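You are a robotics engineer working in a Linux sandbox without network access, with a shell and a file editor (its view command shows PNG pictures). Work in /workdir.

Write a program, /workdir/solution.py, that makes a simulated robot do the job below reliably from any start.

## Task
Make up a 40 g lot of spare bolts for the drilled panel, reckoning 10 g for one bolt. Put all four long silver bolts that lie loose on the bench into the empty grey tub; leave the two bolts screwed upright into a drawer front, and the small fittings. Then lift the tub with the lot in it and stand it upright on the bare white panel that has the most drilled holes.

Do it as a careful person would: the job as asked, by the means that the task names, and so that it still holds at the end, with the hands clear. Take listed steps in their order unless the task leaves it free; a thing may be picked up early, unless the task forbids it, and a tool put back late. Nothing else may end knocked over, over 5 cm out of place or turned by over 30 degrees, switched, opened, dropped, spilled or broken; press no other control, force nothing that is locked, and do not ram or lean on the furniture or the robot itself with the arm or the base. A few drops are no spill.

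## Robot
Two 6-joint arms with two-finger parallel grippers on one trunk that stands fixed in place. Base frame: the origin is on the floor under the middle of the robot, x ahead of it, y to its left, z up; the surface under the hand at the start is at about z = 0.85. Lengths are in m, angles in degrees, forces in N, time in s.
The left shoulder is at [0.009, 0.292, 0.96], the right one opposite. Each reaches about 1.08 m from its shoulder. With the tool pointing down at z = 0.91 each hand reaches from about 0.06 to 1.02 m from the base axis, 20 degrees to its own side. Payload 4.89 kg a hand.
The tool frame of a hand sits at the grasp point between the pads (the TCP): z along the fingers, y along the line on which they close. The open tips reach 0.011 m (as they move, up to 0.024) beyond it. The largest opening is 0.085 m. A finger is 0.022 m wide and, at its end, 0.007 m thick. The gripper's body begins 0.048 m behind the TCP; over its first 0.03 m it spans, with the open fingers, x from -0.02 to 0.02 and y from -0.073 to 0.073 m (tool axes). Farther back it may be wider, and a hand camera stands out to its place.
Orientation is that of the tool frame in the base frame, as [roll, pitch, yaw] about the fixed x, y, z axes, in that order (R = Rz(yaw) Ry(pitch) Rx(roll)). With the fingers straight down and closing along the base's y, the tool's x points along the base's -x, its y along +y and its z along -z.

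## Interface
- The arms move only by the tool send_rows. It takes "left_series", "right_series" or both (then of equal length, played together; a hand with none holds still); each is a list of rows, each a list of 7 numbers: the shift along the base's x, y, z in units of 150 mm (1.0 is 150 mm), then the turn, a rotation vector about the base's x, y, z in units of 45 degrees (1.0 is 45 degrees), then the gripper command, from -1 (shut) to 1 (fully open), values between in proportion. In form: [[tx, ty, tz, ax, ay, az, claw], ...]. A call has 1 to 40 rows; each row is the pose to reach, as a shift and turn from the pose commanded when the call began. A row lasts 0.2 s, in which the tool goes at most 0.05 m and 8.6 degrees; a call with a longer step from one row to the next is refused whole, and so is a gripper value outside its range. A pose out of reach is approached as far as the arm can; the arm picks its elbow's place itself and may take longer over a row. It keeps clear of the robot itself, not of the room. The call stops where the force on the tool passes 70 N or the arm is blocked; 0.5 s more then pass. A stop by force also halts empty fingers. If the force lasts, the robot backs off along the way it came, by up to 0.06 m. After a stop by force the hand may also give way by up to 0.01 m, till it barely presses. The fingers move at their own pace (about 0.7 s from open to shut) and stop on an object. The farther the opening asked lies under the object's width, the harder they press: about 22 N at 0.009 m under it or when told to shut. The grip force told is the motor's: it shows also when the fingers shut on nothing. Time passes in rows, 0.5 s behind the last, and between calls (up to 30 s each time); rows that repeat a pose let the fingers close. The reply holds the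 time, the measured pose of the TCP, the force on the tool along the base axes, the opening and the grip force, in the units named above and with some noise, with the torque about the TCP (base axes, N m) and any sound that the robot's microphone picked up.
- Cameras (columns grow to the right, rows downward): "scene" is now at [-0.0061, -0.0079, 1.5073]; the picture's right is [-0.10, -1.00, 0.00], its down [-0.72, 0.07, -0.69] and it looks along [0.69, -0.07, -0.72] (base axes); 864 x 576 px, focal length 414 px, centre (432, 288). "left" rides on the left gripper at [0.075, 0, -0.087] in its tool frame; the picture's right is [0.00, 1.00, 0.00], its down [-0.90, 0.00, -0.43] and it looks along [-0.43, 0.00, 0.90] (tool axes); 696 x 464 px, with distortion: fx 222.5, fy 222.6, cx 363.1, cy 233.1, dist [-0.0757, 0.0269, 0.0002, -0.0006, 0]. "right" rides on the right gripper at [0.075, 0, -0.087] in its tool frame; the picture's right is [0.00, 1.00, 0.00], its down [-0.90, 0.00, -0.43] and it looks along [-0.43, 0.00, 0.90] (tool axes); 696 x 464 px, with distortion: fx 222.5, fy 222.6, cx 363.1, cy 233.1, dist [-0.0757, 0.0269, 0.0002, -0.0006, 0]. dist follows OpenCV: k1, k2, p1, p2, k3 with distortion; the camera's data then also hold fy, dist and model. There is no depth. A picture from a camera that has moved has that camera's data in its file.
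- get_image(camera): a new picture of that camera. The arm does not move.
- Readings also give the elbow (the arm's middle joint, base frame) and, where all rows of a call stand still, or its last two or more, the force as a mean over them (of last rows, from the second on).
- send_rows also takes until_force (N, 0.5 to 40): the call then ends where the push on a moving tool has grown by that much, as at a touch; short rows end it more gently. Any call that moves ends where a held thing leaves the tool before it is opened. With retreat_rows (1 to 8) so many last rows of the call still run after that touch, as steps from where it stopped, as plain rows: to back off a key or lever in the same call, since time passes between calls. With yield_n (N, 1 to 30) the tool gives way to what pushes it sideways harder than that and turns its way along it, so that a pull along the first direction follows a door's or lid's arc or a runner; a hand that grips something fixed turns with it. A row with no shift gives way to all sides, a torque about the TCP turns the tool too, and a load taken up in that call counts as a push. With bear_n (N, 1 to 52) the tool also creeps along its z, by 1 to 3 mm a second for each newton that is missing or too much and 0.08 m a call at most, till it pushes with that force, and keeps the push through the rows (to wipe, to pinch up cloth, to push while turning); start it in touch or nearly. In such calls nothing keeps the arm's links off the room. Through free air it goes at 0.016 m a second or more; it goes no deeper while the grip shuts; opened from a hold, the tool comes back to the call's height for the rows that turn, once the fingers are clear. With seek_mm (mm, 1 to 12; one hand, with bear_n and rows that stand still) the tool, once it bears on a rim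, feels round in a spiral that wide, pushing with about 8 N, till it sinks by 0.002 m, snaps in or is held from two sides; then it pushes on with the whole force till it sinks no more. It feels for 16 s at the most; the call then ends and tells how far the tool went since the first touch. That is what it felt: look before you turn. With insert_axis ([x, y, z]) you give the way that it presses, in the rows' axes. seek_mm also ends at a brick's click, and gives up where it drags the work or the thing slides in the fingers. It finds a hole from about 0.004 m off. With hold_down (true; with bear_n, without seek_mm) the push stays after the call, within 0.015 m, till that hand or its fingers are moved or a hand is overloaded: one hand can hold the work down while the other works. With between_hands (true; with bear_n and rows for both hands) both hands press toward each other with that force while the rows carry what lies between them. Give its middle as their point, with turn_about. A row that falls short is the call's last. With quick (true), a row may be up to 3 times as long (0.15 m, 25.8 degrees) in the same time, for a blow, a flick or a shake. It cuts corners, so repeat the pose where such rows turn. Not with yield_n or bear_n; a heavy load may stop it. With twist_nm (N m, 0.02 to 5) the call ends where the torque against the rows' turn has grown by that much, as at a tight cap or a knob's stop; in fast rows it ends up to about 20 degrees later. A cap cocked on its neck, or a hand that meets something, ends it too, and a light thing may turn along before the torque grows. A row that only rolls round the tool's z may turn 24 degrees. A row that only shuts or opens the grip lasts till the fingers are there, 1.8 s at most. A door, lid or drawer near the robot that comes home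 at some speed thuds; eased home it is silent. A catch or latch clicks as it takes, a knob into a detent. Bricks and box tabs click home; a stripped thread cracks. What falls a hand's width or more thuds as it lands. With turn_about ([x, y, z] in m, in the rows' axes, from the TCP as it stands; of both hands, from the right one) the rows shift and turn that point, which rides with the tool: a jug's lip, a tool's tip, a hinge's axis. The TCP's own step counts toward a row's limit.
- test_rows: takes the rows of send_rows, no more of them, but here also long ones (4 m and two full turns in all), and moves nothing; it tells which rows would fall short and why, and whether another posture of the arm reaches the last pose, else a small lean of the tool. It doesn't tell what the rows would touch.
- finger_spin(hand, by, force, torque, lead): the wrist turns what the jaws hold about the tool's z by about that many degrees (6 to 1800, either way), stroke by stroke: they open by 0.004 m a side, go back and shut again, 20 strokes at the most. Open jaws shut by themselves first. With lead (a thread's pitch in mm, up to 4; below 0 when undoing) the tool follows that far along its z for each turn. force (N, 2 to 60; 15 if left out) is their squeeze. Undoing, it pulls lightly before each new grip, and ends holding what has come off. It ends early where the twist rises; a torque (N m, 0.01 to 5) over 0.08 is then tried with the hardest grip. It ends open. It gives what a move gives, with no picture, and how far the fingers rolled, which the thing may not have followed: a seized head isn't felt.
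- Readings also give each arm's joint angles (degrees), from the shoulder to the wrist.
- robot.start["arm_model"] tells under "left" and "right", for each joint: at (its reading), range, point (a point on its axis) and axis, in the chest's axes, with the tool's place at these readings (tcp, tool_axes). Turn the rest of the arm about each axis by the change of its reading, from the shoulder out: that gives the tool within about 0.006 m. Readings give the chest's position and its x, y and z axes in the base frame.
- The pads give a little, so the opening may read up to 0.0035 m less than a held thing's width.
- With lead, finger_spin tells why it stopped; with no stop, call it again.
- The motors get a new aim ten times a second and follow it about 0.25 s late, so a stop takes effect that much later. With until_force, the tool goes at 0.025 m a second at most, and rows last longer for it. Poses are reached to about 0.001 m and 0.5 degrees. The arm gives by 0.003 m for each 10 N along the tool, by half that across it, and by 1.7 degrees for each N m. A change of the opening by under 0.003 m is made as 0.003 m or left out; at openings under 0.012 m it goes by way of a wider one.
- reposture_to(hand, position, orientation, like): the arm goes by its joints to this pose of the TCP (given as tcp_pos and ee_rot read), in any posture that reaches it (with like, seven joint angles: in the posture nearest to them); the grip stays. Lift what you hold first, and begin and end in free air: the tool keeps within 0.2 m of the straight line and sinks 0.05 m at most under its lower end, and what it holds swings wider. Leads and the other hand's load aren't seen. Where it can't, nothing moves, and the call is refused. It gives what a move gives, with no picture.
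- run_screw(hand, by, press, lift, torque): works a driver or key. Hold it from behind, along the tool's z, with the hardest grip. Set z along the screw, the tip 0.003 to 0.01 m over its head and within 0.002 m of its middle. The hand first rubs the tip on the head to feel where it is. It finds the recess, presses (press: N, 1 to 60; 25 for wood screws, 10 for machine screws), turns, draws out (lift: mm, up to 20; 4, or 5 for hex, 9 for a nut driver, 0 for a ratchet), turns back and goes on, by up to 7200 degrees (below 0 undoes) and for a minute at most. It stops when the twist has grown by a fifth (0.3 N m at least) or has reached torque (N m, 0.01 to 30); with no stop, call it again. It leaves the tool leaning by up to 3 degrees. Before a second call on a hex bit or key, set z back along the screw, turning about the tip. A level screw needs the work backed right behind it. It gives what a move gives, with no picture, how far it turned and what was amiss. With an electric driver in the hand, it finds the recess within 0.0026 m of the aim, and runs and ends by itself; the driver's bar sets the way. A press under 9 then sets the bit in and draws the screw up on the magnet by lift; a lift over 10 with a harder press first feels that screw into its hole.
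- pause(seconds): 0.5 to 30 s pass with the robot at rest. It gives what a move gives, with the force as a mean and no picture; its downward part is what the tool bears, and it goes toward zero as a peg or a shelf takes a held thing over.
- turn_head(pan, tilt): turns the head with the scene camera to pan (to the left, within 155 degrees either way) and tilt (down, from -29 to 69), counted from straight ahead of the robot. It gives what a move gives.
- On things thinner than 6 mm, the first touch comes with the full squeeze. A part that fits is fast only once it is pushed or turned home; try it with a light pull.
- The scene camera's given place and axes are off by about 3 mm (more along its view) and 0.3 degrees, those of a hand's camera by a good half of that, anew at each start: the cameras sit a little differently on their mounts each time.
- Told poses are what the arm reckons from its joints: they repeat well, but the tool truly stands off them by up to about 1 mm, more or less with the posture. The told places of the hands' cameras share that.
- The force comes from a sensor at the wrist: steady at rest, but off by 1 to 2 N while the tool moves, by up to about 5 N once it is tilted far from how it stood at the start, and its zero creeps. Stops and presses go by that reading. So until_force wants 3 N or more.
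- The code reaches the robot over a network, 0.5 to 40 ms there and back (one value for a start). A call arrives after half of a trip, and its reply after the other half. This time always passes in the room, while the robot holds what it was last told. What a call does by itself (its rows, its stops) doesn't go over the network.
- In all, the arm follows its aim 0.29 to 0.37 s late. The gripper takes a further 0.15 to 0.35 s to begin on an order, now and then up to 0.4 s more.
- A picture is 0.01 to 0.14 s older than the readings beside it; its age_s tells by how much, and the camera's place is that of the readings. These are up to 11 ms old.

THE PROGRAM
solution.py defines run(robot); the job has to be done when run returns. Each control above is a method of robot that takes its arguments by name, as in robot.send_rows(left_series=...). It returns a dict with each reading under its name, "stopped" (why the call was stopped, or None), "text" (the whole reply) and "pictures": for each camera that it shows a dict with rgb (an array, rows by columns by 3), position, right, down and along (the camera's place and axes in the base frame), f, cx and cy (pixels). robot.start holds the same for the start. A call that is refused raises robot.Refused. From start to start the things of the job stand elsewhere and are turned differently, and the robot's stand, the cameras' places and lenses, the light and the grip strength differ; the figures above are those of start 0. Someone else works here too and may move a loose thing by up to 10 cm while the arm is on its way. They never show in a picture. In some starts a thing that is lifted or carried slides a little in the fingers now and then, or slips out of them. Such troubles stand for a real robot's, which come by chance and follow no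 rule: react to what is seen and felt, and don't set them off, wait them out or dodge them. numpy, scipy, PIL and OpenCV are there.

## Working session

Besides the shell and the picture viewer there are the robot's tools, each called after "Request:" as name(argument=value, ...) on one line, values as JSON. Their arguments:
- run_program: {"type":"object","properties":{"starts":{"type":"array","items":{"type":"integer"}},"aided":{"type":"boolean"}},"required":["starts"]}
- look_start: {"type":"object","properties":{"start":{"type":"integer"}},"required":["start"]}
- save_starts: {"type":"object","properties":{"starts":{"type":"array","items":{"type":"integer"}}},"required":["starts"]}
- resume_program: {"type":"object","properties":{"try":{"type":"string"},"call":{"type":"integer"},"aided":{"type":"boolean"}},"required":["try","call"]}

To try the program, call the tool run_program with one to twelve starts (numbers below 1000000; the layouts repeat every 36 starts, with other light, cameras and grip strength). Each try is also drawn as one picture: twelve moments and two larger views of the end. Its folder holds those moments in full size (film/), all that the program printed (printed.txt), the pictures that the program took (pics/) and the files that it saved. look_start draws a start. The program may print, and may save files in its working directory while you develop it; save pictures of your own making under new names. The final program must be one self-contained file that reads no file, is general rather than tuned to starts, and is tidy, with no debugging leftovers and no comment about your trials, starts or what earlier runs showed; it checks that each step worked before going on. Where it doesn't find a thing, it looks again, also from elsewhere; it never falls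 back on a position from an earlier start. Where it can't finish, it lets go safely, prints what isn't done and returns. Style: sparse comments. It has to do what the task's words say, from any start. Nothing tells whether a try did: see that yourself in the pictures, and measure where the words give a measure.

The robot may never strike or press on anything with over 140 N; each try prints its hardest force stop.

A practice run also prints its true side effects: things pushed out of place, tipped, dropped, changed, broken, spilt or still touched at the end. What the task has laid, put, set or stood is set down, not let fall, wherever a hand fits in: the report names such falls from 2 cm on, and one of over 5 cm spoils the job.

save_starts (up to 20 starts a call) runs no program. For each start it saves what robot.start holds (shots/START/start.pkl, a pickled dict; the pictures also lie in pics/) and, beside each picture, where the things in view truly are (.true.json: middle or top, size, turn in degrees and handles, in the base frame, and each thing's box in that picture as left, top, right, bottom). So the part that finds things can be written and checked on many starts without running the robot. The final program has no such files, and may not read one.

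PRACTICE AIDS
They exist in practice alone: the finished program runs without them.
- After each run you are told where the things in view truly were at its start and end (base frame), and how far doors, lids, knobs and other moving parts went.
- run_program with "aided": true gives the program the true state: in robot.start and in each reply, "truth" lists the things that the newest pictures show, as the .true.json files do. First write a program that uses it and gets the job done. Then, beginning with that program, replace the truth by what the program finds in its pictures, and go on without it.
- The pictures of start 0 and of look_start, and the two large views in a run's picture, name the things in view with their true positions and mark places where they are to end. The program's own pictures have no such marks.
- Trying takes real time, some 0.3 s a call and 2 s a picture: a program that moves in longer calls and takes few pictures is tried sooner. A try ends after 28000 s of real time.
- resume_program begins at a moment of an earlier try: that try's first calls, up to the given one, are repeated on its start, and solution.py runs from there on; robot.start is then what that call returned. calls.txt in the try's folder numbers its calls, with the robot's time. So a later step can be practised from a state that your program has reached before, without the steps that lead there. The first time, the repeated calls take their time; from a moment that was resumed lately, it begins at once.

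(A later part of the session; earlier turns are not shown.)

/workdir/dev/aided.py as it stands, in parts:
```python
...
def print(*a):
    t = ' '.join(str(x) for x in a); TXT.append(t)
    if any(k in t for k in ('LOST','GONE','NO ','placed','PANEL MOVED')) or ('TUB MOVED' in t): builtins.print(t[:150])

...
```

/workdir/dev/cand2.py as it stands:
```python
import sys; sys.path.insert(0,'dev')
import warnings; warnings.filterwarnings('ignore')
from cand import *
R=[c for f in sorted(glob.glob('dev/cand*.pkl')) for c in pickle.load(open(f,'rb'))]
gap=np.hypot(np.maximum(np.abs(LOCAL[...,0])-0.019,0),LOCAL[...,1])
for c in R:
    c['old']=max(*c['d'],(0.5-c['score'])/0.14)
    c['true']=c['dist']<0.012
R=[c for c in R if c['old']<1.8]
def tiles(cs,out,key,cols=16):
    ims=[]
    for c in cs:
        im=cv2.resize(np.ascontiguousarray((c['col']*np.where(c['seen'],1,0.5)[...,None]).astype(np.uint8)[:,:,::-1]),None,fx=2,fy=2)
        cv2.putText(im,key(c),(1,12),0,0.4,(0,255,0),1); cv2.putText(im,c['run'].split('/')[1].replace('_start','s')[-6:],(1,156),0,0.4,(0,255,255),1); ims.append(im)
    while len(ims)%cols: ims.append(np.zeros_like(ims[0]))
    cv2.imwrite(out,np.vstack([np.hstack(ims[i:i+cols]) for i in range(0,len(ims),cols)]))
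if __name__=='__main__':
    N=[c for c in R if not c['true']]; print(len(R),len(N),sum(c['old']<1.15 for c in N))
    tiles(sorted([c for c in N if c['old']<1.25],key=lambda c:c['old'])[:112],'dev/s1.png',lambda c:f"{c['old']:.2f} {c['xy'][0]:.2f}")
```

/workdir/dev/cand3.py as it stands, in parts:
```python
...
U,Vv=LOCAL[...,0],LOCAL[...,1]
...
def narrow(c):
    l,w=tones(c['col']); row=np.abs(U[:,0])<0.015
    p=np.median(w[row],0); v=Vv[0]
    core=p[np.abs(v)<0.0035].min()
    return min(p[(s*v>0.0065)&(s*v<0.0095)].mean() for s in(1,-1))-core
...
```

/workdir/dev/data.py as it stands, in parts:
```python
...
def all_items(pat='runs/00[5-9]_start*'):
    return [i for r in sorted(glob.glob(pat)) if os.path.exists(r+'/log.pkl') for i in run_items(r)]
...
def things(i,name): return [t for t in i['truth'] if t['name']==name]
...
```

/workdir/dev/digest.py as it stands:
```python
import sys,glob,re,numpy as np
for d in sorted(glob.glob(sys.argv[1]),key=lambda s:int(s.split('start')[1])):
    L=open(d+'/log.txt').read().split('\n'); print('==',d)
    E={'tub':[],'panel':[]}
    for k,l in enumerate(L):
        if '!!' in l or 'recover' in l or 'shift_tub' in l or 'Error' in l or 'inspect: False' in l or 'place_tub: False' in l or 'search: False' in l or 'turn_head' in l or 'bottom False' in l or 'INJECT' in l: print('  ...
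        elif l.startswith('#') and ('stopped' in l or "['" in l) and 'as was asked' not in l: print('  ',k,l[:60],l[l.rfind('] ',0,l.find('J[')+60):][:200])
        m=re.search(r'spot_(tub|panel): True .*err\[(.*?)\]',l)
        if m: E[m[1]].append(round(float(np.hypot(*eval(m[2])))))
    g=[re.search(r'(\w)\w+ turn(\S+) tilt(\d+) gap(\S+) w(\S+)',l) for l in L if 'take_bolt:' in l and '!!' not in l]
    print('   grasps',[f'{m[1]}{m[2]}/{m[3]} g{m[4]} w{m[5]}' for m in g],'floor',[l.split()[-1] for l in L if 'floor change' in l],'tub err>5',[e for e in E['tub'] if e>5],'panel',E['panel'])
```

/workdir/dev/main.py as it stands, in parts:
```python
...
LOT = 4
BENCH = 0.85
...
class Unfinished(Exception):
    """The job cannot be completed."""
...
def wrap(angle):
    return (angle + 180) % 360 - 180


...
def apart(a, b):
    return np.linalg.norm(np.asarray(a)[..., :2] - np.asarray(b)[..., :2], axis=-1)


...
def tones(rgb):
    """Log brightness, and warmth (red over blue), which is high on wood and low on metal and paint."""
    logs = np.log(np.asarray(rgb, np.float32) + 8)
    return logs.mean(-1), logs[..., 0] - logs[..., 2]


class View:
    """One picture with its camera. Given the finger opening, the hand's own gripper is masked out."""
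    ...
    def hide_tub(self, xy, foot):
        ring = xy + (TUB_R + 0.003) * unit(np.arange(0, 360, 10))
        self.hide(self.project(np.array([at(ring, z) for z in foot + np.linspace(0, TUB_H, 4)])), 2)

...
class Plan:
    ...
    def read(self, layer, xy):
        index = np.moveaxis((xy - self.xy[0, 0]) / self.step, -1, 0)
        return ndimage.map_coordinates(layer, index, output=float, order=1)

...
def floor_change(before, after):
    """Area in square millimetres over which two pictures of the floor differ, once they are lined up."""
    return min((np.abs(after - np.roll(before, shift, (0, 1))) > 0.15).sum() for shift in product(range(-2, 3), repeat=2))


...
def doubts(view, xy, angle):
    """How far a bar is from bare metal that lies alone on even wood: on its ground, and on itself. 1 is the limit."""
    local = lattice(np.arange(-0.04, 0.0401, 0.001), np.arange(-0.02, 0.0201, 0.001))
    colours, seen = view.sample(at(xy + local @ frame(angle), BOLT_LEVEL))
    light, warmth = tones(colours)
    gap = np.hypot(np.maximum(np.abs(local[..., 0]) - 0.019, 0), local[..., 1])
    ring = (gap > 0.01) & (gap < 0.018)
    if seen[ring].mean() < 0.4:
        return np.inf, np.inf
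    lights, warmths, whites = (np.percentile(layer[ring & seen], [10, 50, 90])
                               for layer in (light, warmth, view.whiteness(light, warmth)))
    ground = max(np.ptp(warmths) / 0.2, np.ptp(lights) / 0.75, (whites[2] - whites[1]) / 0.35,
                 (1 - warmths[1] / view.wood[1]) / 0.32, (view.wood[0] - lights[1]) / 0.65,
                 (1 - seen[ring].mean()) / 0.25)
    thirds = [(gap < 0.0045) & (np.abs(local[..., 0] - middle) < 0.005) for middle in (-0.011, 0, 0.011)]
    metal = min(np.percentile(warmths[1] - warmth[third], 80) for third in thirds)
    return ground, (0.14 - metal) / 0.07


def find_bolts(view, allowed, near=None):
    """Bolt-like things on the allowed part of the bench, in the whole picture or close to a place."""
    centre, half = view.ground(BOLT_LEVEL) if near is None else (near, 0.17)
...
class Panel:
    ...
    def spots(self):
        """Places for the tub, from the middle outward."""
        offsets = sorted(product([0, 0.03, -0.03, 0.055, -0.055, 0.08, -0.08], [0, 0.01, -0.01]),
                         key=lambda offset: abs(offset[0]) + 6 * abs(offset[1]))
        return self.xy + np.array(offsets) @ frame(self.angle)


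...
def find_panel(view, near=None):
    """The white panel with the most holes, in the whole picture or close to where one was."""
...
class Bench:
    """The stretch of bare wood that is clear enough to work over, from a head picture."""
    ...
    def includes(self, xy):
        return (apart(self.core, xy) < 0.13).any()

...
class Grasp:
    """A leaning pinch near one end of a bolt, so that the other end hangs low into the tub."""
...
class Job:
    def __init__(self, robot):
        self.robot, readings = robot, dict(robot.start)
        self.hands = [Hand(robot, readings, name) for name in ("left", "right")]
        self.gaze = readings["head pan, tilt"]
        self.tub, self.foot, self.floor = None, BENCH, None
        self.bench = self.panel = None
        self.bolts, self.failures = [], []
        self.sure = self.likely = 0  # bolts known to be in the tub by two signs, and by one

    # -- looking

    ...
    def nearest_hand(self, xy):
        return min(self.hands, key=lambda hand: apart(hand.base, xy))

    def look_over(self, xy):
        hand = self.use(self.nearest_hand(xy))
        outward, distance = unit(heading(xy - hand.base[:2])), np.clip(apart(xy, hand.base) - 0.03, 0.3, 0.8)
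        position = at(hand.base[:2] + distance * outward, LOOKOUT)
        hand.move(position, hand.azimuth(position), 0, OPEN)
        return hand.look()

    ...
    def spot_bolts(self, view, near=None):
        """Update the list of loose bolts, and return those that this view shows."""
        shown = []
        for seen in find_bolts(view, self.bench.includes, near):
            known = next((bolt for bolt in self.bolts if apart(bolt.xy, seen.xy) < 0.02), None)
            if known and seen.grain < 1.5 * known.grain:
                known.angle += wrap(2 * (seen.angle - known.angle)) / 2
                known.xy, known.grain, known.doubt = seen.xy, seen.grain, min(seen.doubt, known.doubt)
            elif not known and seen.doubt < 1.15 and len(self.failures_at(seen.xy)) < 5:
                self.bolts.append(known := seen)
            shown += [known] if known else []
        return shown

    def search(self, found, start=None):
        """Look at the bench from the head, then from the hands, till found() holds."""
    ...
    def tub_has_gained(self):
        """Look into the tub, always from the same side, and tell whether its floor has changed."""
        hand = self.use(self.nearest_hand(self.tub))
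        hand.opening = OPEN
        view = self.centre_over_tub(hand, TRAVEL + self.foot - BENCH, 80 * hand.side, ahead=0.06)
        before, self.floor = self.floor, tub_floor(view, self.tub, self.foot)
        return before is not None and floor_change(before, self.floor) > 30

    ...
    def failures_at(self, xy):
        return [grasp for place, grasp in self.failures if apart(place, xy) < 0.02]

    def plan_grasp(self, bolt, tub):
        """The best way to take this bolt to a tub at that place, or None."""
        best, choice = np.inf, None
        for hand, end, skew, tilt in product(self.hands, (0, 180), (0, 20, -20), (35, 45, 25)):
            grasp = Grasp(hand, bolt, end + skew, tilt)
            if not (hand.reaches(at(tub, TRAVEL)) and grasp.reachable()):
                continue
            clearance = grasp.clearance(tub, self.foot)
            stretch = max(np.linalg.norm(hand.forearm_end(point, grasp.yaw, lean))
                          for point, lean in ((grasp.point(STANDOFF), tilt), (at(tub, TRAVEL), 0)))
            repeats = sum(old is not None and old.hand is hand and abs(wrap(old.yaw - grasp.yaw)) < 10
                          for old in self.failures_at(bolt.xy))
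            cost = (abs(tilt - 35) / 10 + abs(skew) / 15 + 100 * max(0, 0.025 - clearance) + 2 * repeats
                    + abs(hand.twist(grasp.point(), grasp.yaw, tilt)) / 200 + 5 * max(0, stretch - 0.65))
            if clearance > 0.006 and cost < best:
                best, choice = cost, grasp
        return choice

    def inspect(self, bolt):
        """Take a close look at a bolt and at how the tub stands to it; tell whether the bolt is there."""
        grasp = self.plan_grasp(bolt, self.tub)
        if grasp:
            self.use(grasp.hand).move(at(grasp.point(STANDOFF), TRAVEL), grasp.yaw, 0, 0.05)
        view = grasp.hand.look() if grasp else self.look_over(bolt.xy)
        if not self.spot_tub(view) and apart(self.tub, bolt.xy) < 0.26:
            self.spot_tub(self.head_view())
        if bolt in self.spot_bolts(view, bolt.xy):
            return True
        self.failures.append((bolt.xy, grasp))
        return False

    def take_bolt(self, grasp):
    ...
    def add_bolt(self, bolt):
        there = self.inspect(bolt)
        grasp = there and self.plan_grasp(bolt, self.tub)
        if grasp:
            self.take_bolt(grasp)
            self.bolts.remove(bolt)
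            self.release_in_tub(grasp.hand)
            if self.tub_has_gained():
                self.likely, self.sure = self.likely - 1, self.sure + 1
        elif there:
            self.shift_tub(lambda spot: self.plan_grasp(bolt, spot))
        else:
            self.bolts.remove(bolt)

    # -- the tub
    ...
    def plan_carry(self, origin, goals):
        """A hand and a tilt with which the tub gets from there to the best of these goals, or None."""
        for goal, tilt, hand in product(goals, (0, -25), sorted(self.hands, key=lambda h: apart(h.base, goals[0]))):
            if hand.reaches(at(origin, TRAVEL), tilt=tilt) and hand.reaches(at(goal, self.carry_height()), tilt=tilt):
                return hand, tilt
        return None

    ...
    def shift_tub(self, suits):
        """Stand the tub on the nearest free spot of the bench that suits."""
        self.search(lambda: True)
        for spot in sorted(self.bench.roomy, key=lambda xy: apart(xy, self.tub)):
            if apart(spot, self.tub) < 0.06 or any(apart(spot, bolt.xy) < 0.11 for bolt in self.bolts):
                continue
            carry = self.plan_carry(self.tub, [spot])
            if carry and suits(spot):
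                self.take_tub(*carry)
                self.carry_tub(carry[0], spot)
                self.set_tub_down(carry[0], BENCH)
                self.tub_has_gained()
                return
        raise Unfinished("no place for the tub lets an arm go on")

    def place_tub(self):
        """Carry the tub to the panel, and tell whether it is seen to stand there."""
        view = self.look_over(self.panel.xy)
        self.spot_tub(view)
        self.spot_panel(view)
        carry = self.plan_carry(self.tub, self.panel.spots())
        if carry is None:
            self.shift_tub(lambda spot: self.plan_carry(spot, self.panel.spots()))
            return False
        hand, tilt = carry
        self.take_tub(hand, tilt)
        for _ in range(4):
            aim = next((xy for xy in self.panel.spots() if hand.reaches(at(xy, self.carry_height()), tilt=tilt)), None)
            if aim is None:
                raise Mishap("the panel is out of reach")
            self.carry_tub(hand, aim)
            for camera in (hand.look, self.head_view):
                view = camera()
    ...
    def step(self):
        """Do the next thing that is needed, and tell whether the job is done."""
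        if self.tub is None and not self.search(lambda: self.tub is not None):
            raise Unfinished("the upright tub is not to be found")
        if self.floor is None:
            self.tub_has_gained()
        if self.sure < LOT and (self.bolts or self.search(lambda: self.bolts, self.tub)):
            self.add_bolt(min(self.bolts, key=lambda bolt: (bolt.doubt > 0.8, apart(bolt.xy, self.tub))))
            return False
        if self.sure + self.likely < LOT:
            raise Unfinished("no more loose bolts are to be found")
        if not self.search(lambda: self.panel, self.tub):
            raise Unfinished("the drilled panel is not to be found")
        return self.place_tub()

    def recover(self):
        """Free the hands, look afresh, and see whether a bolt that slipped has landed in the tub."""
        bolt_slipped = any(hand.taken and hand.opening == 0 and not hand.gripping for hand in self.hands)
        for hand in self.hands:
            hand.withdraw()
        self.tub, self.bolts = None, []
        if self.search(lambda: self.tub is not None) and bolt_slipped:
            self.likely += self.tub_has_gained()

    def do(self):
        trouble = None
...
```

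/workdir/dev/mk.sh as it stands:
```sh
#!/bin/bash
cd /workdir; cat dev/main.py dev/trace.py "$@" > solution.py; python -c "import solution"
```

```bash
cd /workdir && python dev/cand3.py
```

```text
849 1196
side P pct [0.008 0.053 0.07  0.1   0.132 0.238] close [0.038 0.058 0.075 0.139 0.16  0.253]
    0 miss strict 0 / 819 miss close 0 / 302 false strict 39 near 9 false close loose 43 / 61
    0.02 miss strict 0 / 819 miss close 0 / 302 false strict 38 near 9 false close loose 34 / 61
    0.04 miss strict 1 / 819 miss close 1 / 302 false strict 29 near 9 false close loose 26 / 61
    0.06 miss strict 6 / 819 miss close 4 / 302 false strict 22 near 6 false close loose 18 / 61
    0.08 miss strict 13 / 819 miss close 7 / 302 false strict 15 near 5 false close loose 12 / 61
side610 P pct [-0.105  0.032  0.059  0.088  0.123  0.243] close [-0.105  0.054  0.084  0.137  0.171  0.268]
    0 miss strict 2 / 819 miss close 1 / 302 false strict 38 near 10 false close loose 43 / 61
    0.02 miss strict 2 / 819 miss close 2 / 302 false strict 33 near 9 false close loose 30 / 61
    0.04 miss strict 5 / 819 miss close 2 / 302 false strict 25 near 9 false close loose 22 / 61
    0.06 miss strict 11 / 819 miss close 4 / 302 false strict 20 near 8 false close loose 12 / 61
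    0.08 miss strict 23 / 819 miss close 5 / 302 false strict 11 near 3 false close loose 9 / 61
side2 P pct [0.021 0.048 0.068 0.105 0.137 0.245] close [0.037 0.068 0.084 0.146 0.167 0.264]
    0 miss strict 0 / 819 miss close 0 / 302 false strict 40 near 10 false close loose 43 / 61
    0.02 miss strict 0 / 819 miss close 0 / 302 false strict 39 near 9 false close loose 36 / 61
    0.04 miss strict 1 / 819 miss close 1 / 302 false strict 36 near 8 false close loose 27 / 61
    0.06 miss strict 7 / 819 miss close 3 / 302 false strict 26 near 6 false close loose 22 / 61
    0.08 miss strict 11 / 819 miss close 6 / 302 false strict 19 near 4 false close loose 18 / 61
side2b P pct [-0.072  0.029  0.057  0.095  0.127  0.25 ] close [0.013 0.054 0.093 0.15  0.177 0.279]
    0 miss strict 0 / 819 miss close 0 / 302 false strict 38 near 10 false close loose 41 / 61
    0.02 miss strict 2 / 819 miss close 2 / 302 false strict 36 near 9 false close loose 34 / 61
    0.04 miss strict 5 / 819 miss close 2 / 302 false strict 29 near 9 false close loose 23 / 61
    0.06 miss strict 11 / 819 miss close 4 / 302 false strict 21 near 8 false close loose 17 / 61
    0.08 miss strict 19 / 819 miss close 5 / 302 false strict 12 near 4 false close loose 14 / 61
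narrow P pct [0.    0.048 0.07  0.106 0.15  0.299] close [0.064 0.113 0.138 0.186 0.211 0.351]
    0 miss strict 0 / 819 miss close 0 / 302 false strict 40 near 10 false close loose 41 / 61
    0.02 miss strict 1 / 819 miss close 0 / 302 false strict 38 near 10 false close loose 35 / 61
    0.04 miss strict 5 / 819 miss close 0 / 302 false strict 35 near 9 false close loose 23 / 61
    0.06 miss strict 9 / 819 miss close 0 / 302 false strict 34 near 9 false close loose 15 / 61
    0.08 miss strict 16 / 819 miss close 2 / 302 false strict 31 near 9 false close loose 9 / 61
```

```bash
cd /workdir && cat > dev/cand4.py <<'E'
from cand3 import *
for c in R: c['n']=narrow(c); c['new']=max(c['old'],(0.12-c['n'])/0.07)
A=sorted([c for c in N if c['grain']<0.0013 and c['new']<1.8],key=lambda c:c['new'])
B=sorted([c for c in P if c['grain']<0.0013],key=lambda c:-c['new'])[:32]
print(len(A)); A=A[:48]
tiles(A+[A[-1]]*(48-len(A))+B,'dev/s1.png',lambda c:f"{c['new']:.2f} {c['n']:.2f}")
print([ (c['tag'],round(c['new'],2),round(c['grain']*1000,1)) for c in B])
E
python dev/cand4.py
```

```text
849 1196
46
[('tub_count', np.float64(1.65), np.float64(1.2)), ('bolt_hover', np.float64(1.43), np.float64(1.2)), ('inspect', np.float64(1.35), np.float64(1.1)), ('inspect', np.float64(1.31), np.float64(1.1)), ('inspect', np.float64(1.28), np.float64(1.1)), ('inspect', np.float64(1.28), np.float64(1.1)), ('tub_count', np.float64(1.27), np.float64(1.2)), ('inspect', np.float64(1.26), np.float64(1.1)), ('bolt_look', np.float64(1.25), np.float64(1.1)), ('inspect', np.float64(1.25), np.float64(1.1)), ('take_bolt', np.float64(1.21), np.float64(1.0)), ('inspect', np.float64(1.21), np.float64(1.1)), ('inspect', np.float64(1.2), np.float64(1.1)), ('inspect', np.float64(1.15), np.float64(1.3)), ('bolt_hover',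 np.float64(1.14), np.float64(0.9)), ('tub_count', np.float64(1.13), np.float64(1.2)), ('bolt_look', np.float64(1.13), np.float64(1.3)), ('inspect', np.float64(1.12), np.float64(1.3)), ('inspect', np.float64(1.09), np.float64(1.1)), ('inspect', np.float64(1.07), np.float64(1.3)), ('inspect', np.float64(1.06), np.float64(1.3)), ('inspect', np.float64(1.04), np.float64(1.1)), ('inspect', np.float64(1.03), np.float64(1.2)), ('tub_count', np.float64(1.02), np.float64(1.2)), ('inspect', np.float64(1.01), np.float64(1.1)), ('inspect', np.float64(1.0), np.float64(1.1)), ('take_bolt', np.float64(1.0), np.float64(0.9)), ('take_bolt', np.float64(0.99), np.float64(1.0)), ('tub_count', np.float64(0.98), np.float64(1.2)), ('inspect', np.float64(0.95), np.float64(1.1)), ('tub_around', np.float64(0.95), np.float64(0.7)), ('inspect', np.float64(0.94), np.float64(1.3))]
```

View /workdir/dev/s1.png

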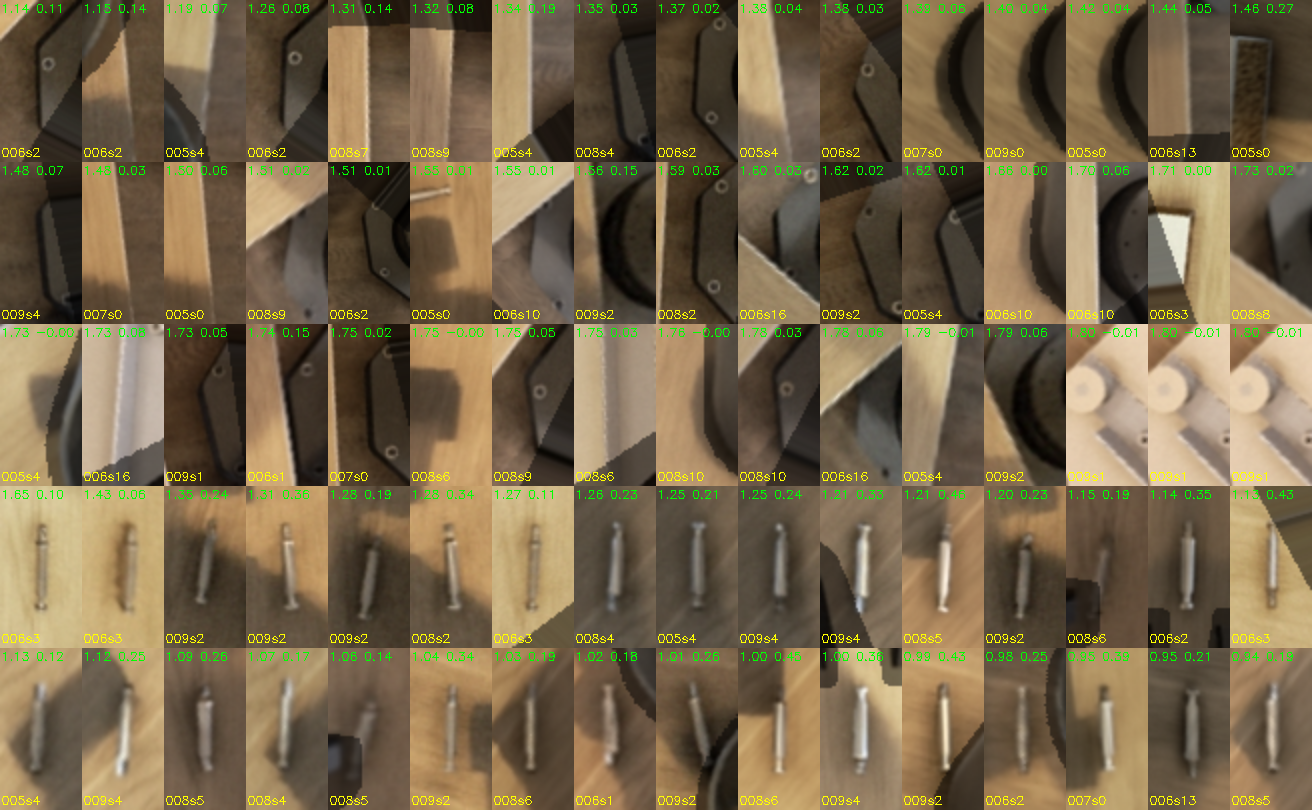

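```bash
cd /workdir && cat > dev/cand5.py <<'E'
from cand3 import *
def fat(c,lo=0.0055,hi=0.009):
    l,w=tones(c['col']); row=np.abs(U[:,0])<0.015
    p=np.median(w[row],0); v=Vv[0]
    core=p[np.abs(v)<0.0035].min()
    out=[]
    for s in (1,-1):
        far=p[(s*v>0.0125)&(s*v<0.0185)].mean(); near=p[(s*v>lo)&(s*v<hi)].mean()
        out.append((far-near)/max(far-core,0.05))
    return out
def width(c):
    l,w=tones(c['col']); row=np.abs(U[:,0])<0.015
    p=np.median(w[row],0); v=Vv[0]
    core=p[np.abs(v)<0.0035].min(); far=min(p[(s*v>0.0125)&(s*v<0.0185)].mean() for s in (1,-1))
    return (p<(core+far)/2).sum()
K=[c for c in N if c['xy'][0]>1 and c['old']<1.3]; PP=[c for c in P if c['old']<1.15]
for name,f in dict(fatmax=lambda c:max(fat(c)),fatmean=lambda c:np.mean(fat(c)),fatmax2=lambda c:max(fat(c,.0045,.0075)),fatmean2=lambda c:np.mean(fat(c,.0045,.0075)),width=width,width2=lambda c:width(c)-1000*c['grain']).items():
    print(name,np.round(np.percentile([f(c) for c in PP],[50,90,95,98,99,100]),2),'knobs',np.round(np.percentile([f(c) for c in K],[0,5,10,25,50,75]),2),len(K))
# gate distances
items=[i for i in all_items() if i['cam']=='scene' and i['tag'] in('parked','search')]
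seen=set()
for i in items:
    if i['run'].split('start')[1] in seen: continue
    seen.add(i['run'].split('start')[1])
    v=View(pic(i['path'])); t=things(i,'glue tub'); tub=np.array(t[0]['centre'][:2]) if t else None
    if t: v.hide_tub(tub,BENCH)
    b=Bench(v,tub,find_panel(v))
    cs=[c for c in R if c['run']==i['run']]
    base=lambda xy:min(apart(xy,[.06,.42]),apart(xy,[.06,-.42]))
    print(i['run'],'true max',np.round(np.max([[apart(b.core,c['xy']).min(),base(c['xy'])] for c in cs if c['true']],0),3),'false',sorted({(round(float(apart(b.core,c['xy']).min()),2),round(float(base(c['xy'])),2),round(float(c['old']),1)) for c in cs if not c['true'] and c['old']<1.3 and c['xy'][0]>0.8})[:3])
E
python dev/cand5.py
```

```text
849 1196
fatmax [0.   0.27 0.34 0.48 0.58 1.08] knobs [-0.57 -0.16  0.12  0.36  0.49  0.57] 56
fatmean [-0.03  0.19  0.3   0.41  0.48  0.89] knobs [-0.8  -0.55 -0.34  0.16  0.33  0.43] 56
fatmax2 [0.05 0.4  0.54 0.7  0.85 1.22] knobs [-0.61  0.01  0.17  0.49  0.6   0.7 ] 56
fatmean2 [0.01 0.32 0.44 0.54 0.66 0.99] knobs [-0.64 -0.3  -0.1   0.29  0.41  0.54] 56
width [ 6.  8.  9. 10. 10. 15.] knobs [ 5.    6.    8.    9.   10.5  12.25] 56
width2 [ 4.06  5.9   6.51  7.19  7.75 12.12] knobs [1.8  2.63 3.8  5.77 7.31 9.43] 56
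runs/005_start0 true max [0.01  0.671] false [(0.1, 1.04, 1.0)]
runs/005_start4 true max [0.013 0.667] false []
runs/006_start1 true max [0.012 0.623] false []
runs/006_start10 true max [0.012 0.67 ] false [(0.1, 1.04, 1.3), (0.28, 1.06, 1.3)]
runs/006_start13 true max [0.026 0.668] false []
runs/006_start16 true max [0.014 0.688] false [(0.01, 0.79, 0.9), (0.08, 1.04, 1.1), (0.08, 1.05, 0.9)]
runs/006_start2 true max [0.012 0.691] false []
runs/006_start3 true max [0.012 0.672] false [(0.2, 1.08, 1.3), (0.24, 0.96, 1.2)]
runs/006_start7 true max [0.013 0.673] false [(0.09, 1.05, 1.1)]
runs/006_start8 true max [0.013 0.591] false []
runs/008_start5 true max [0.01  0.677] false [(0.09, 1.05, 1.2)]
runs/008_start6 true max [0.013 0.675] false []
runs/008_start9 true max [0.011 0.672] false []
```

```bash
cd /workdir && cp dev/main.py dev/main_v1.py && python - <<'E'
s=open('dev/main.py').read()
def rep(a,b):
    global s
    assert s.count(a)==1,(s.count(a),a); s=s.replace(a,b)
rep('''    """Area in square millimetres over which two pictures of the floor differ, once they are lined up."""
    return min((np.abs(after - np.roll(before, shift, (0, 1))) > 0.15).sum() for shift in product(range(-2, 3), repeat=2))
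''','''    """Area in square millimetres of the detail that has no match nearby in the earlier picture."""
    darkest, brightest = ndimage.minimum_filter(before, 5), ndimage.maximum_filter(before, 5)
    return (np.maximum(after - brightest, darkest - after) > 0.06).sum()
''')
rep("floor_change(before, self.floor) > 30","floor_change(before, self.floor) > 45")
rep('''    metal = min(np.percentile(warmths[1] - warmth[third], 80) for third in thirds)
    return ground, (0.14 - metal) / 0.07
''','''    metal = min(np.percentile(warmths[1] - warmth[third], 80) for third in thirds)
    across, profile = local[0, :, 1], np.median(warmth[np.abs(local[:, 0, 0]) < 0.015], 0)
    flank = min(profile[np.abs(across - side) < 0.0015].mean() for side in (0.008, -0.008))
    slender = flank - profile[np.abs(across) < 0.0035].min()
    return ground, max(0.14 - metal, 0.12 - slender) / 0.07
''')
rep('''        for seen in find_bolts(view, self.bench.includes, near):
            known = next((bolt for bolt in self.bolts if apart(bolt.xy, seen.xy) < 0.02), None)
            if known and seen.grain < 1.5 * known.grain:
                known.angle += wrap(2 * (seen.angle - known.angle)) / 2
                known.xy, known.grain, known.doubt = seen.xy, seen.grain, min(seen.doubt, known.doubt)
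            elif not known and seen.doubt < 1.15 and len(self.failures_at(seen.xy)) < 5:
                self.bolts.append(known := seen)
            shown += [known] if known else []
        return shown
''','''        for seen in find_bolts(view, self.within_reach, near):
            known = next((bolt for bolt in self.bolts if apart(bolt.xy, seen.xy) < 0.02), seen)
            turned = wrap(2 * (seen.angle - known.angle)) / 2
            expected = known is not seen and abs(turned) < 25
            if not expected and seen.doubt > 1.15 - 0.15 * len(self.failures_at(seen.xy)):
                continue
            if known is seen:
                self.bolts.append(seen)
            elif seen.grain < 1.5 * known.grain:
                known.xy, known.angle, known.grain = seen.xy, known.angle + turned, seen.grain
            known.doubt = min(known.doubt, seen.doubt)
            shown.append(known)
        return shown
''')
rep('''    def look_over(self, xy):
''','''    def within_reach(self, xy):
        return self.bench.includes(xy) and apart(self.nearest_hand(xy).base, xy) < 0.87

    def look_over(self, xy):
''')
rep('''        if bolt in self.spot_bolts(view, bolt.xy):
            return True
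        self.failures.append((bolt.xy, grasp))
        return False
''','''        if bolt in self.spot_bolts(view, bolt.xy):
            return True
        self.set_aside(bolt, grasp)
        return False
''')
rep('''    def plan_grasp(self, bolt, tub):
''','''    def set_aside(self, bolt, grasp):
        self.failures.append((bolt.xy, grasp))
        self.bolts.remove(bolt)

    def next_bolt(self):
        """The plainly seen bolt nearest to the tub; a doubtful one only while the lot is known to be short."""
        def plain():
            return [bolt for bolt in self.bolts if bolt.doubt < 0.8]

        if not plain():
            self.search(plain, self.tub)
        choice = plain() or (self.bolts if self.sure + self.likely < LOT else [])
        return min(choice, key=lambda bolt: apart(bolt.xy, self.tub), default=None)

    def plan_grasp(self, bolt, tub):
''')
rep('''        there = self.inspect(bolt)
        grasp = there and self.plan_grasp(bolt, self.tub)
        if grasp:
''','''        if not self.inspect(bolt):
            return
        grasp = self.plan_grasp(bolt, self.tub)
        if grasp:
''')
rep('''        elif there:
            self.shift_tub(lambda spot: self.plan_grasp(bolt, spot))
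        else:
            self.bolts.remove(bolt)
''','''        elif not self.shift_tub(lambda spot: self.plan_grasp(bolt, spot)):
            self.set_aside(bolt, None)
''')
rep('''        """Stand the tub on the nearest free spot of the bench that suits."""''','''        """Stand the tub on the nearest free spot of the bench that suits, and tell whether there was one."""''')
rep('''                self.tub_has_gained()
                return
        raise Unfinished("no place for the tub lets an arm go on")
''','''                self.tub_has_gained()
                return True
        return False
''')
rep('''            self.shift_tub(lambda spot: self.plan_carry(spot, self.panel.spots()))
            return False
''','''            if self.shift_tub(lambda spot: self.plan_carry(spot, self.panel.spots())):
                return False
            raise Unfinished("no arm can bring the tub to the panel")
''')
rep('''        if self.sure < LOT and (self.bolts or self.search(lambda: self.bolts, self.tub)):
            self.add_bolt(min(self.bolts, key=lambda bolt: (bolt.doubt > 0.8, apart(bolt.xy, self.tub))))
            return False
        if self.sure + self.likely < LOT:
''','''        if self.sure < LOT:
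            if bolt := self.next_bolt():
                self.add_bolt(bolt)
                return False
            if not self.uncovered and self.shift_tub(lambda spot: apart(spot, self.tub) > 0.15):
                self.uncovered = True
                return False
        if self.sure + self.likely < LOT:
''')
rep('''        self.sure = self.likely = 0  # bolts known to be in the tub by two signs, and by one
''','''        self.sure = self.likely = 0  # bolts known to be in the tub by two signs, and by one
        self.uncovered = False  # whether the tub has been moved off a bolt that it might hide
''')
rep('''        if self.search(lambda: self.tub is not None) and bolt_slipped:
            self.likely += self.tub_has_gained()
''','''        if self.search(lambda: self.tub is not None) and bolt_slipped:
            self.uncovered = False
            self.likely += self.tub_has_gained()
''')
open('dev/main.py','w').write(s)
E
dev/mk.sh dev/inject.py && grep -n "traced(Job, 'shift_tub'" dev/trace.py
```

```text
53:traced(Job, 'shift_tub', lambda s, a, o: r3(s.tub))
```

```bash
cd /workdir && cat > dev/skew.py <<'E'

# ======== dev: force skewed grasps
_reach = Grasp.reachable
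Grasp.reachable = lambda s: s.turn not in (0, 180) and _reach(s)
E
dev/mk.sh dev/skew.py
```

```text
(no output)
```

Request:
run_program(starts=[11,12,14,15], aided=true)

```text
start 11: the program ran to its end; ended at 186 s after 108 calls; force stops 0; side effects: none; picture: runs/010_start11/film.png
truly, at the start (base frame, m): spare cam bolt middle [0.6, -0.138, 0.853], turned 180.0 degrees; glue tub middle [0.693, 0.124, 0.893], turned -80.0 degrees; spare cam bolt middle [0.692, -0.221, 0.853], turned -140.0 degrees; spare cam bolt middle [0.588, 0.148, 0.853], turned -80.0 degrees; spare cam bolt middle [0.7, 0.222, 0.853], turned 180.0 degrees; drilled panel middle [0.672, -0.426, 0.857], turned 61.0 degrees; side panel runner roller middle [0.818, 0.214, 0.868], turned to 0.0 degrees (shut 0.0, open 360.0)
truly, at the end (base frame, m): spare cam bolt middle [0.655, -0.413, 0.872], turned 138.0 degrees; glue tub middle [0.672, -0.426, 0.908], turned -124.0 degrees; spare cam bolt middle [0.682, -0.419, 0.876], turned 179.0 degrees; spare cam bolt middle [0.674, -0.43, 0.872], turned 81.0 degrees; spare cam bolt middle [0.676, -0.44, 0.876], turned 176.0 degrees; drilled panel middle [0.672, -0.426, 0.857], turned 61.0 degrees
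truly, parts that move: side panel runner roller turns from 0 (shut) to 360 (open) degrees: 0 at the start, 0 to 0 on the way, 0 at the end; right bench drawer slides from 0 (shut) to 380 (open) mm: 0 at the start, 0 to 0 on the way, 0 at the end; screwdriver bit turns from 0 (shut) to 360 (open) degrees: 0 at the start, 0 to 0 on the way, 0 at the end; clutch collar turns from 0 (shut) to 315 (open) degrees: 315 at the start, 315 to 315 on the way, 315 at the end
Done: the tub with the four bolts stands on the drilled panel.

start 12: the program ran to its end; ended at 217 s after 117 calls; force stops 0; side effects: none; picture: runs/010_start12/film.png
truly, at the start (base frame, m): spare cam bolt middle [0.6, -0.138, 0.853], turned -180.0 degrees; glue tub middle [0.719, 0.011, 0.893], turned -98.0 degrees; spare cam bolt middle [0.588, 0.148, 0.853], turned -80.0 degrees; spare cam bolt middle [0.7, 0.222, 0.853], turned -180.0 degrees; drilled panel middle [0.646, -0.408, 0.857], turned -148.0 degrees; side panel runner roller middle [0.818, 0.214, 0.868], turned to 0.0 degrees (shut 0.0, open 360.0)
truly, at the end (base frame, m): spare cam bolt middle [0.646, -0.407, 0.872], turned 128.0 degrees; glue tub middle [0.647, -0.406, 0.908], turned -133.0 degrees; spare cam bolt middle [0.639, -0.408, 0.877], turned 36.0 degrees; spare cam bolt middle [0.65, -0.424, 0.874], turned -129.0 degrees; spare cam bolt middle [0.658, -0.407, 0.878], turned -165.0 degrees; drilled panel middle [0.646, -0.408, 0.857], turned -148.0 degrees
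truly, parts that move: side panel runner roller turns from 0 (shut) to 360 (open) degrees: 0 at the start, 0 to 0 on the way, 0 at the end; right bench drawer slides from 0 (shut) to 380 (open) mm: 0 at the start, 0 to 0 on the way, 0 at the end; screwdriver bit turns from 0 (shut) to 360 (open) degrees: 0 at the start, 0 to 0 on the way, 0 at the end
Done: the tub with the four bolts stands on the drilled panel.

start 14: the program ran to its end; ended at 200 s after 115 calls; force stops 0; side effects: none; picture: runs/010_start14/film.png
truly, at the start (base frame, m): spare cam bolt middle [0.557, 0.362, 0.853], turned -135.0 degrees; glue tub middle [0.486, 0.472, 0.893], turned 52.0 degrees; spare cam bolt middle [0.681, 0.369, 0.853], turned -95.0 degrees; spare cam bolt middle [0.347, 0.556, 0.853], turned -35.0 degrees; spare cam bolt middle [0.373, 0.687, 0.853], turned -135.0 degrees; drilled panel middle [0.897, 0.255, 0.857], turned -105.0 degrees
truly, at the end (base frame, m): spare cam bolt middle [0.9, 0.249, 0.872], turned 53.0 degrees; glue tub middle [0.895, 0.253, 0.908], turned 26.0 degrees; spare cam bolt middle [0.893, 0.231, 0.872], turned -100.0 degrees; spare cam bolt middle [0.9, 0.264, 0.875], turned -73.0 degrees; spare cam bolt middle [0.918, 0.252, 0.874], turned 160.0 degrees; drilled panel middle [0.897, 0.255, 0.857], turned -105.0 degrees
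truly, parts that move: side panel runner roller turns from 0 (shut) to 360 (open) degrees: 0 at the start, 0 to 0 on the way, 0 at the end; right bench drawer slides from 0 (shut) to 380 (open) mm: 0 at the start, 0 to 0 on the way, 0 at the end; screwdriver bit turns from 0 (shut) to 360 (open) degrees: 0 at the start, 0 to 0 on the way, 0 at the end; clutch collar turns from 0 (shut) to 315 (open) degrees: 315 at the start, 315 to 315 on the way, 315 at the end
Done: the tub with the four bolts stands on the drilled panel.

start 15: the program ran to its end; ended at 276 s after 158 calls; force stops 0; side effects: none; picture: runs/010_start15/film.png
truly, at the start (base frame, m): spare cam bolt middle [0.6, -0.188, 0.853], turned 180.0 degrees; glue tub middle [0.545, 0.015, 0.893], turned 162.0 degrees; spare cam bolt middle [0.692, -0.271, 0.853], turned -140.0 degrees; spare cam bolt middle [0.588, 0.098, 0.853], turned -80.0 degrees; spare cam bolt middle [0.7, 0.172, 0.853], turned 180.0 degrees; drilled panel middle [0.65, -0.387, 0.857], turned -1.0 degrees
truly, at the end (base frame, m): spare cam bolt middle [0.645, -0.408, 0.872], turned -113.0 degrees; glue tub middle [0.653, -0.388, 0.908], turned 121.0 degrees; spare cam bolt middle [0.645, -0.397, 0.878], turned 161.0 degrees; spare cam bolt middle [0.664, -0.393, 0.872], turned 99.0 degrees; spare cam bolt middle [0.655, -0.372, 0.872], turned -84.0 degrees; drilled panel middle [0.65, -0.387, 0.857], turned -1.0 degrees
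truly, parts that move: side panel runner roller turns from 0 (shut) to 360 (open) degrees: 0 at the start, 0 to 0 on the way, 0 at the end; right bench drawer slides from 0 (shut) to 380 (open) mm: 0 at the start, 0 to 0 on the way, 0 at the end; screwdriver bit turns from 0 (shut) to 360 (open) degrees: 0 at the start, 0 to 0 on the way, 0 at the end; clutch collar turns from 0 (shut) to 315 (open) degrees: 315 at the start, 315 to 315 on the way, 315 at the end
Trying again: the grip missed.
Trying again: the load slipped out.
Done: the tub with the four bolts stands on the drilled panel.
```

```bash
cd /workdir; python dev/digest.py 'runs/010_start*'; grep -B14 -A3 '!! ' runs/010_start15/log.txt | cut -c1-200
```

```text
== runs/010_start11
   grasps ['l200/35 g0.051 w0.0059', 'l-20/35 g0.049 w0.0059', 'l-20/35 g0.112 w0.0059', 'l-20/35 g0.164 w0.0059'] floor ['122', '303', '462', '579'] tub err>5 [] panel [4, 4, 0, 0, 0]
== runs/010_start12
   grasps ['r-20/35 g0.032 w0.006', 'l-20/35 g0.028 w0.006', 'l200/35 g0.054 w0.006', 'r200/35 g0.150 w0.006'] floor ['273', '231', '296', '377'] tub err>5 [6] panel [9, 10, 2, 2, 2]
== runs/010_start14
   51    inspect: False
   grasps ['l200/35 g0.080 w0.0059', 'l200/35 g0.163 w0.0059', 'l20/35 g0.074 w0.0059', 'l-20/35 g0.198 w0.0059'] floor ['451', '318', '193', '352'] tub err>5 [] panel [7, 7, 7, 3, 2, 3]
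== runs/010_start15
   28    !! take_bolt: Mishap('the grip missed')
   41    recover: sure0 likely0
   93 #57 96.9 right n9  P[0.6003, -0.173, 0.914] R[-179.9, -34.4, ] stopped in row 3 (right hand): the held thing left the tool; the commanded pose is now the measured one 
   94    !! take_bolt: Mishap('the load slipped out')
   113    recover: sure1 likely0
   grasps ['l20/35 g0.042 w0.0059', 'r20/35 g0.057 w0.0059', 'l-20/35 g0.165 w0.0059', 'r160/35 g0.273 w0.0059'] floor ['778', '35', '230', '499', '475'] tub err>5 [] panel [3, 3, 3, 3, 2, 3, 2]
   spot_tub: False [0.5447, 0.0157] 0.85 err[-0.3, 0.7] yaw162.0 tilt0
#9 picture scene inspect
   spot_tub: True [0.5447, 0.0157] 0.85 err[-0.3, 0.7] yaw162.0 tilt0
   spot_bolts: ['[0.5882, 0.0982] a11 d0.31 err[0.2, 0.2] yaw-80.0 tilt90', '[0.7005, 0.1726] a89 d0.35 err[0.5, 0.6] yaw180.0 tilt90']
   inspect: True
#10 18.2 left n5  P[0.6372, 0.1229, 0.991] R[179.9, -34.7, -149.0] F[-1.0, -1.0, 0.3] w0.0205 J[7.5, 35.3, 0.0, 64.9, 71.6, 69.3, 33.2]  
#11 21.2 left n2 5 P[0.6377, 0.1238, 0.932] R[179.8, -34.8, -148.9] F[-1.0, -1.2, 0.5] w0.0205 J[7.4, 37.5, 0.0, 70.2, 78.9, 69.3, 33.1]  
#12 picture left take_bolt
   spot_tub: True [0.5446, 0.0153] 0.85 err[-0.4, 0.3] yaw162.0 tilt0
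   spot_bolts: ['[0.5893, 0.0984] a9 d0.31 err[1.3, 0.4] yaw-80.0 tilt90']
#13 24.9 left n2 5 P[0.6039, 0.1027, 0.8889] R[-179.8, -34.6, -151.3] F[-1.0, -1.4, 0.0] w0.0205 J[9.8, 36.6, 0.0, 78.4, 86.7, 69.1, 33.3]  
#14 26.4 left n1 4 P[0.6045, 0.1025, 0.876] R[-179.9, -34.8, -151.2] F[-0.9, -1.3, 1.1] w0.0205 J[9.8, 37.6, 0.0, 78.9, 88.0, 69.1, 33.3] stopped in row 1 (left hand): the force on the tool changed by
#15 27.2 left n1  P[0.6043, 0.1025, 0.8771] R[-179.9, -34.7, -151.2] F[-1.4, -1.1, 0.0] w0.0205 J[9.8, 37.5, 0.0, 78.9, 87.9, 69.1, 33.3]  
#16 28.8 left n2  P[0.606, 0.1025, 0.8799] R[-180.0, -34.8, -151.1] F[-0.4, 0.0, 7.8] w0.0 J[9.8, 37.5, 0.0, 78.3, 87.3, 69.1, 33.3]  
   !! take_bolt: Mishap('the grip missed')
#17 30.7 left n2  P[0.6061, 0.1026, 0.8802] R[179.9, -34.9, -151.0] F[-1.4, -1.3, 0.0] w0.0108 J[9.8, 37.6, 0.0, 78.1, 87.1, 69.1, 33.3]  
#18 32.7 left n7  P[0.6044, 0.1023, 1.0064] R[179.9, -34.8, -151.0] F[-0.9, -1.4, 0.0] w0.0108 J[9.8, 31.9, 0.0, 68.1, 71.4, 69.1, 33.4]  
#19 33.7 right n2  P[0.3775, -0.5674, 1.2001] R[-179.8, 0.0, 180.0] F[0.1, 0.4, -0.2] w0.0851 J[-47.3, -22.0, 0.0, 99.0, 77.2, 90.1, -47.3]  
--
#49 picture scene inspect
   spot_tub: True [0.5448, 0.016] 0.85 err[-0.2, 1.0] yaw162.0 tilt0
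   spot_bolts: ['[0.6916, -0.273] a131 d0.32 err[-0.4, -2.0] yaw-140.0 tilt90', '[0.5996, -0.1894] a93 d0.23 err[-0.4, -1.4] yaw180.0 tilt90']
   inspect: True
#50 85.6 right n5  P[0.6125, -0.1358, 0.9902] R[179.7, -34.4, -106.9] F[-0.1, 0.1, -0.1] w0.0205 J[24.3, 33.9, 0.0, 68.1, 77.5, 115.0, -43.3]  
#51 88.5 right n2 5 P[0.6122, -0.136, 0.9332] R[-179.7, -34.5, -107.3] F[-0.5, 0.0, 0.1] w0.02 J[24.4, 35.9, 0.0, 73.5, 85.1, 115.3, -42.9]  
#52 picture right take_bolt
   spot_tub: False [0.5448, 0.016] 0.85 err[-0.2, 1.0] yaw162.0 tilt0
   spot_bolts: ['[0.6928, -0.2727] a131 d0.27 err[0.8, -1.7] yaw-140.0 tilt90', '[0.5992, -0.1886] a93 d0.23 err[-0.8, -0.6] yaw180.0 tilt90']
#53 92.2 right n2 5 P[0.5996, -0.1725, 0.8887] R[180.0, -34.5, -106.9] F[-0.3, 0.3, 0.2] w0.0205 J[22.0, 34.5, 0.0, 83.3, 94.4, 116.2, -45.6]  
#54 93.6 right n1 4 P[0.6005, -0.1727, 0.8755] R[-180.0, -34.6, -106.9] F[-0.7, 0.0, 0.8] w0.02 J[22.0, 35.4, 0.0, 83.9, 95.9, 116.2, -45.6] stopped in row 1 (right hand): the force on the tool change
#55 94.5 right n1  P[0.6005, -0.1728, 0.8766] R[180.0, -34.5, -106.9] F[-0.4, -0.3, -0.3] w0.0205 J[22.0, 35.3, 0.0, 83.8, 95.8, 116.2, -45.6]  
#56 95.9 right n2  P[0.6006, -0.1727, 0.8776] R[-179.9, -34.6, -106.9] F[-0.2, -0.5, 2.6] w0.0059 J[22.0, 35.3, 0.0, 83.8, 95.7, 116.2, -45.6]  
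#57 96.9 right n9  P[0.6003, -0.173, 0.914] R[-179.9, -34.4, -106.9] F[-0.2, -0.1, -0.3] w0.0 J[21.9, 32.9, 0.0, 81.8, 91.5, 116.2, -45.7] stopped in row 3 (right hand): the held thing left the tool; 
   !! take_bolt: Mishap('the load slipped out')
#58 97.9 left n2  P[0.3776, 0.5681, 1.1996] R[179.8, -0.2, -179.9] F[0.1, 0.1, 0.0] w0.0851 J[-47.3, -21.8, 0.0, 99.0, 77.2, 90.2, -47.2]  
#59 98.7 left n1  P[0.3776, 0.5681, 1.1996] R[179.8, -0.2, -179.9] F[0.0, 0.1, -0.2] w0.0851 J[-47.3, -21.8, 0.0, 99.0, 77.2, 90.2, -47.2]  
#60 100.2 right n2  P[0.6004, -0.173, 0.914] R[-180.0, -34.5, -106.9] F[-0.3, -0.3, -0.6] w0.0108 J[22.0, 33.0, 0.0, 81.7, 91.3, 116.2, -45.6]  
```

```bash
cd /workdir && grep -v '^#[0-9]* [0-9]' runs/010_start14/log.txt | cut -c1-330 | sed -n 1,60p; cat runs/009_start0/printed.txt
```

```text
#3 picture scene search
   spot_tub: True [0.4828, 0.4698] 0.85 err[-3.2, -2.2] yaw52.0 tilt0
   spot_panel: True [0.8902, 0.2538] a75 h7 err[-6.8, -1.2] yaw-105.0 tilt0
   spot_bolts: ['[0.5546, 0.3607] a133 d0.43 err[-2.4, -1.3] yaw-135.0 tilt90', '[0.3442, 0.553] a55 d0.41 err[-2.8, -3.0] yaw-35.0 tilt90', '[0.6764, 0.3672] a175 d0.45 err[-4.6, -1.8] yaw-95.0 tilt90']
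   search: True
#6 picture left centre_over_tub
   spot_tub: True [0.486, 0.4707] 0.85 err[-0.0, -1.3] yaw52.0 tilt0
#8 picture left centre_over_tub
   spot_tub: True [0.4856, 0.4706] 0.85 err[-0.4, -1.4] yaw52.0 tilt0
   tub_has_gained: False sure0 likely0
#10 picture left inspect
   spot_tub: False [0.4856, 0.4706] 0.85 err[-0.4, -1.4] yaw52.0 tilt0
#11 picture scene inspect
   spot_tub: True [0.4856, 0.4706] 0.85 err[-0.4, -1.4] yaw52.0 tilt0
   spot_bolts: ['[0.5545, 0.362] a137 d0.43 err[-2.5, 0.0] yaw-135.0 tilt90']
   inspect: True
#14 picture left take_bolt
   spot_tub: True [0.4836, 0.4726] 0.85 err[-2.4, 0.6] yaw52.0 tilt0
   spot_bolts: ['[0.556, 0.3625] a135 d0.43 err[-1.0, 0.5] yaw-135.0 tilt90']
   take_bolt: left turn200 tilt35 gap0.080 w0.0059
#21 picture left centre_over_tub
   spot_tub: True [0.4847, 0.4711] 0.85 err[-1.3, -0.9] yaw52.0 tilt0
#23 picture left release_in_tub
   rim at bottom True 15 1.3525603
   release_in_tub: ok
#27 picture left centre_over_tub
   spot_tub: True [0.4861, 0.47] 0.85 err[0.1, -1.0] yaw52.0 tilt0
   floor change 451
   tub_has_gained: True sure0 likely1
#29 picture left inspect
   spot_tub: True [0.4861, 0.47] 0.85 err[0.1, -1.0] yaw52.0 tilt0
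   spot_bolts: []
   inspect: False
#31 picture left inspect
   spot_tub: False [0.4861, 0.47] 0.85 err[0.1, -1.0] yaw52.0 tilt0
#32 picture scene inspect
   spot_tub: False [0.4861, 0.47] 0.85 err[0.1, -1.0] yaw52.0 tilt0
   spot_bolts: ['[0.6788, 0.3668] a171 d0.45 err[-2.2, -2.2] yaw-95.0 tilt90']
   inspect: True
#35 picture left take_bolt
   spot_tub: False [0.4861, 0.47] 0.85 err[0.1, -1.0] yaw52.0 tilt0
   spot_bolts: ['[0.6793, 0.3686] a175 d0.37 err[-1.7, -0.4] yaw-95.0 tilt90']
   take_bolt: left turn200 tilt35 gap0.163 w0.0059
#42 picture left centre_over_tub
   spot_tub: True [0.4858, 0.4701] 0.85 err[-0.2, -0.9] yaw52.0 tilt0
#44 picture left release_in_tub
   rim at bottom True 14 1.576917
   release_in_tub: ok
#48 picture left centre_over_tub
   spot_tub: True [0.4868, 0.4701] 0.85 err[-0.2, -0.9] yaw52.0 tilt0
   floor change 318
   tub_has_gained: True sure1 likely1
#52 picture scene search
   spot_tub: True [0.4868, 0.4701] 0.85 err[-0.2, -0.9] yaw52.0 tilt0
   spot_panel: True [0.8901, 0.2538] a75 h7 err[-6.9, -1.2] yaw-105.0 tilt0
   spot_bolts: ['[0.3441, 0.553] a55 d0.37 err[-2.9, -3.0] yaw-35.0 tilt90']
   search: True
#55 picture left inspect
   spot_tub: True [0.4868, 0.4701] 0.85 err[-0.2, -0.9] yaw52.0 tilt0
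   spot_bolts: ['[0.3437, 0.5547] a59 d0.37 err[-3.3, -1.3] yaw-35.0 tilt90', '[0.3734, 0.6856] a137 d0.66 err[0.4, -1.4] yaw-135.0 tilt90']
Trying again: the load slipped out.
Trying again: the load slipped out.
Done: the tub with the four bolts stands on the drilled panel.
```

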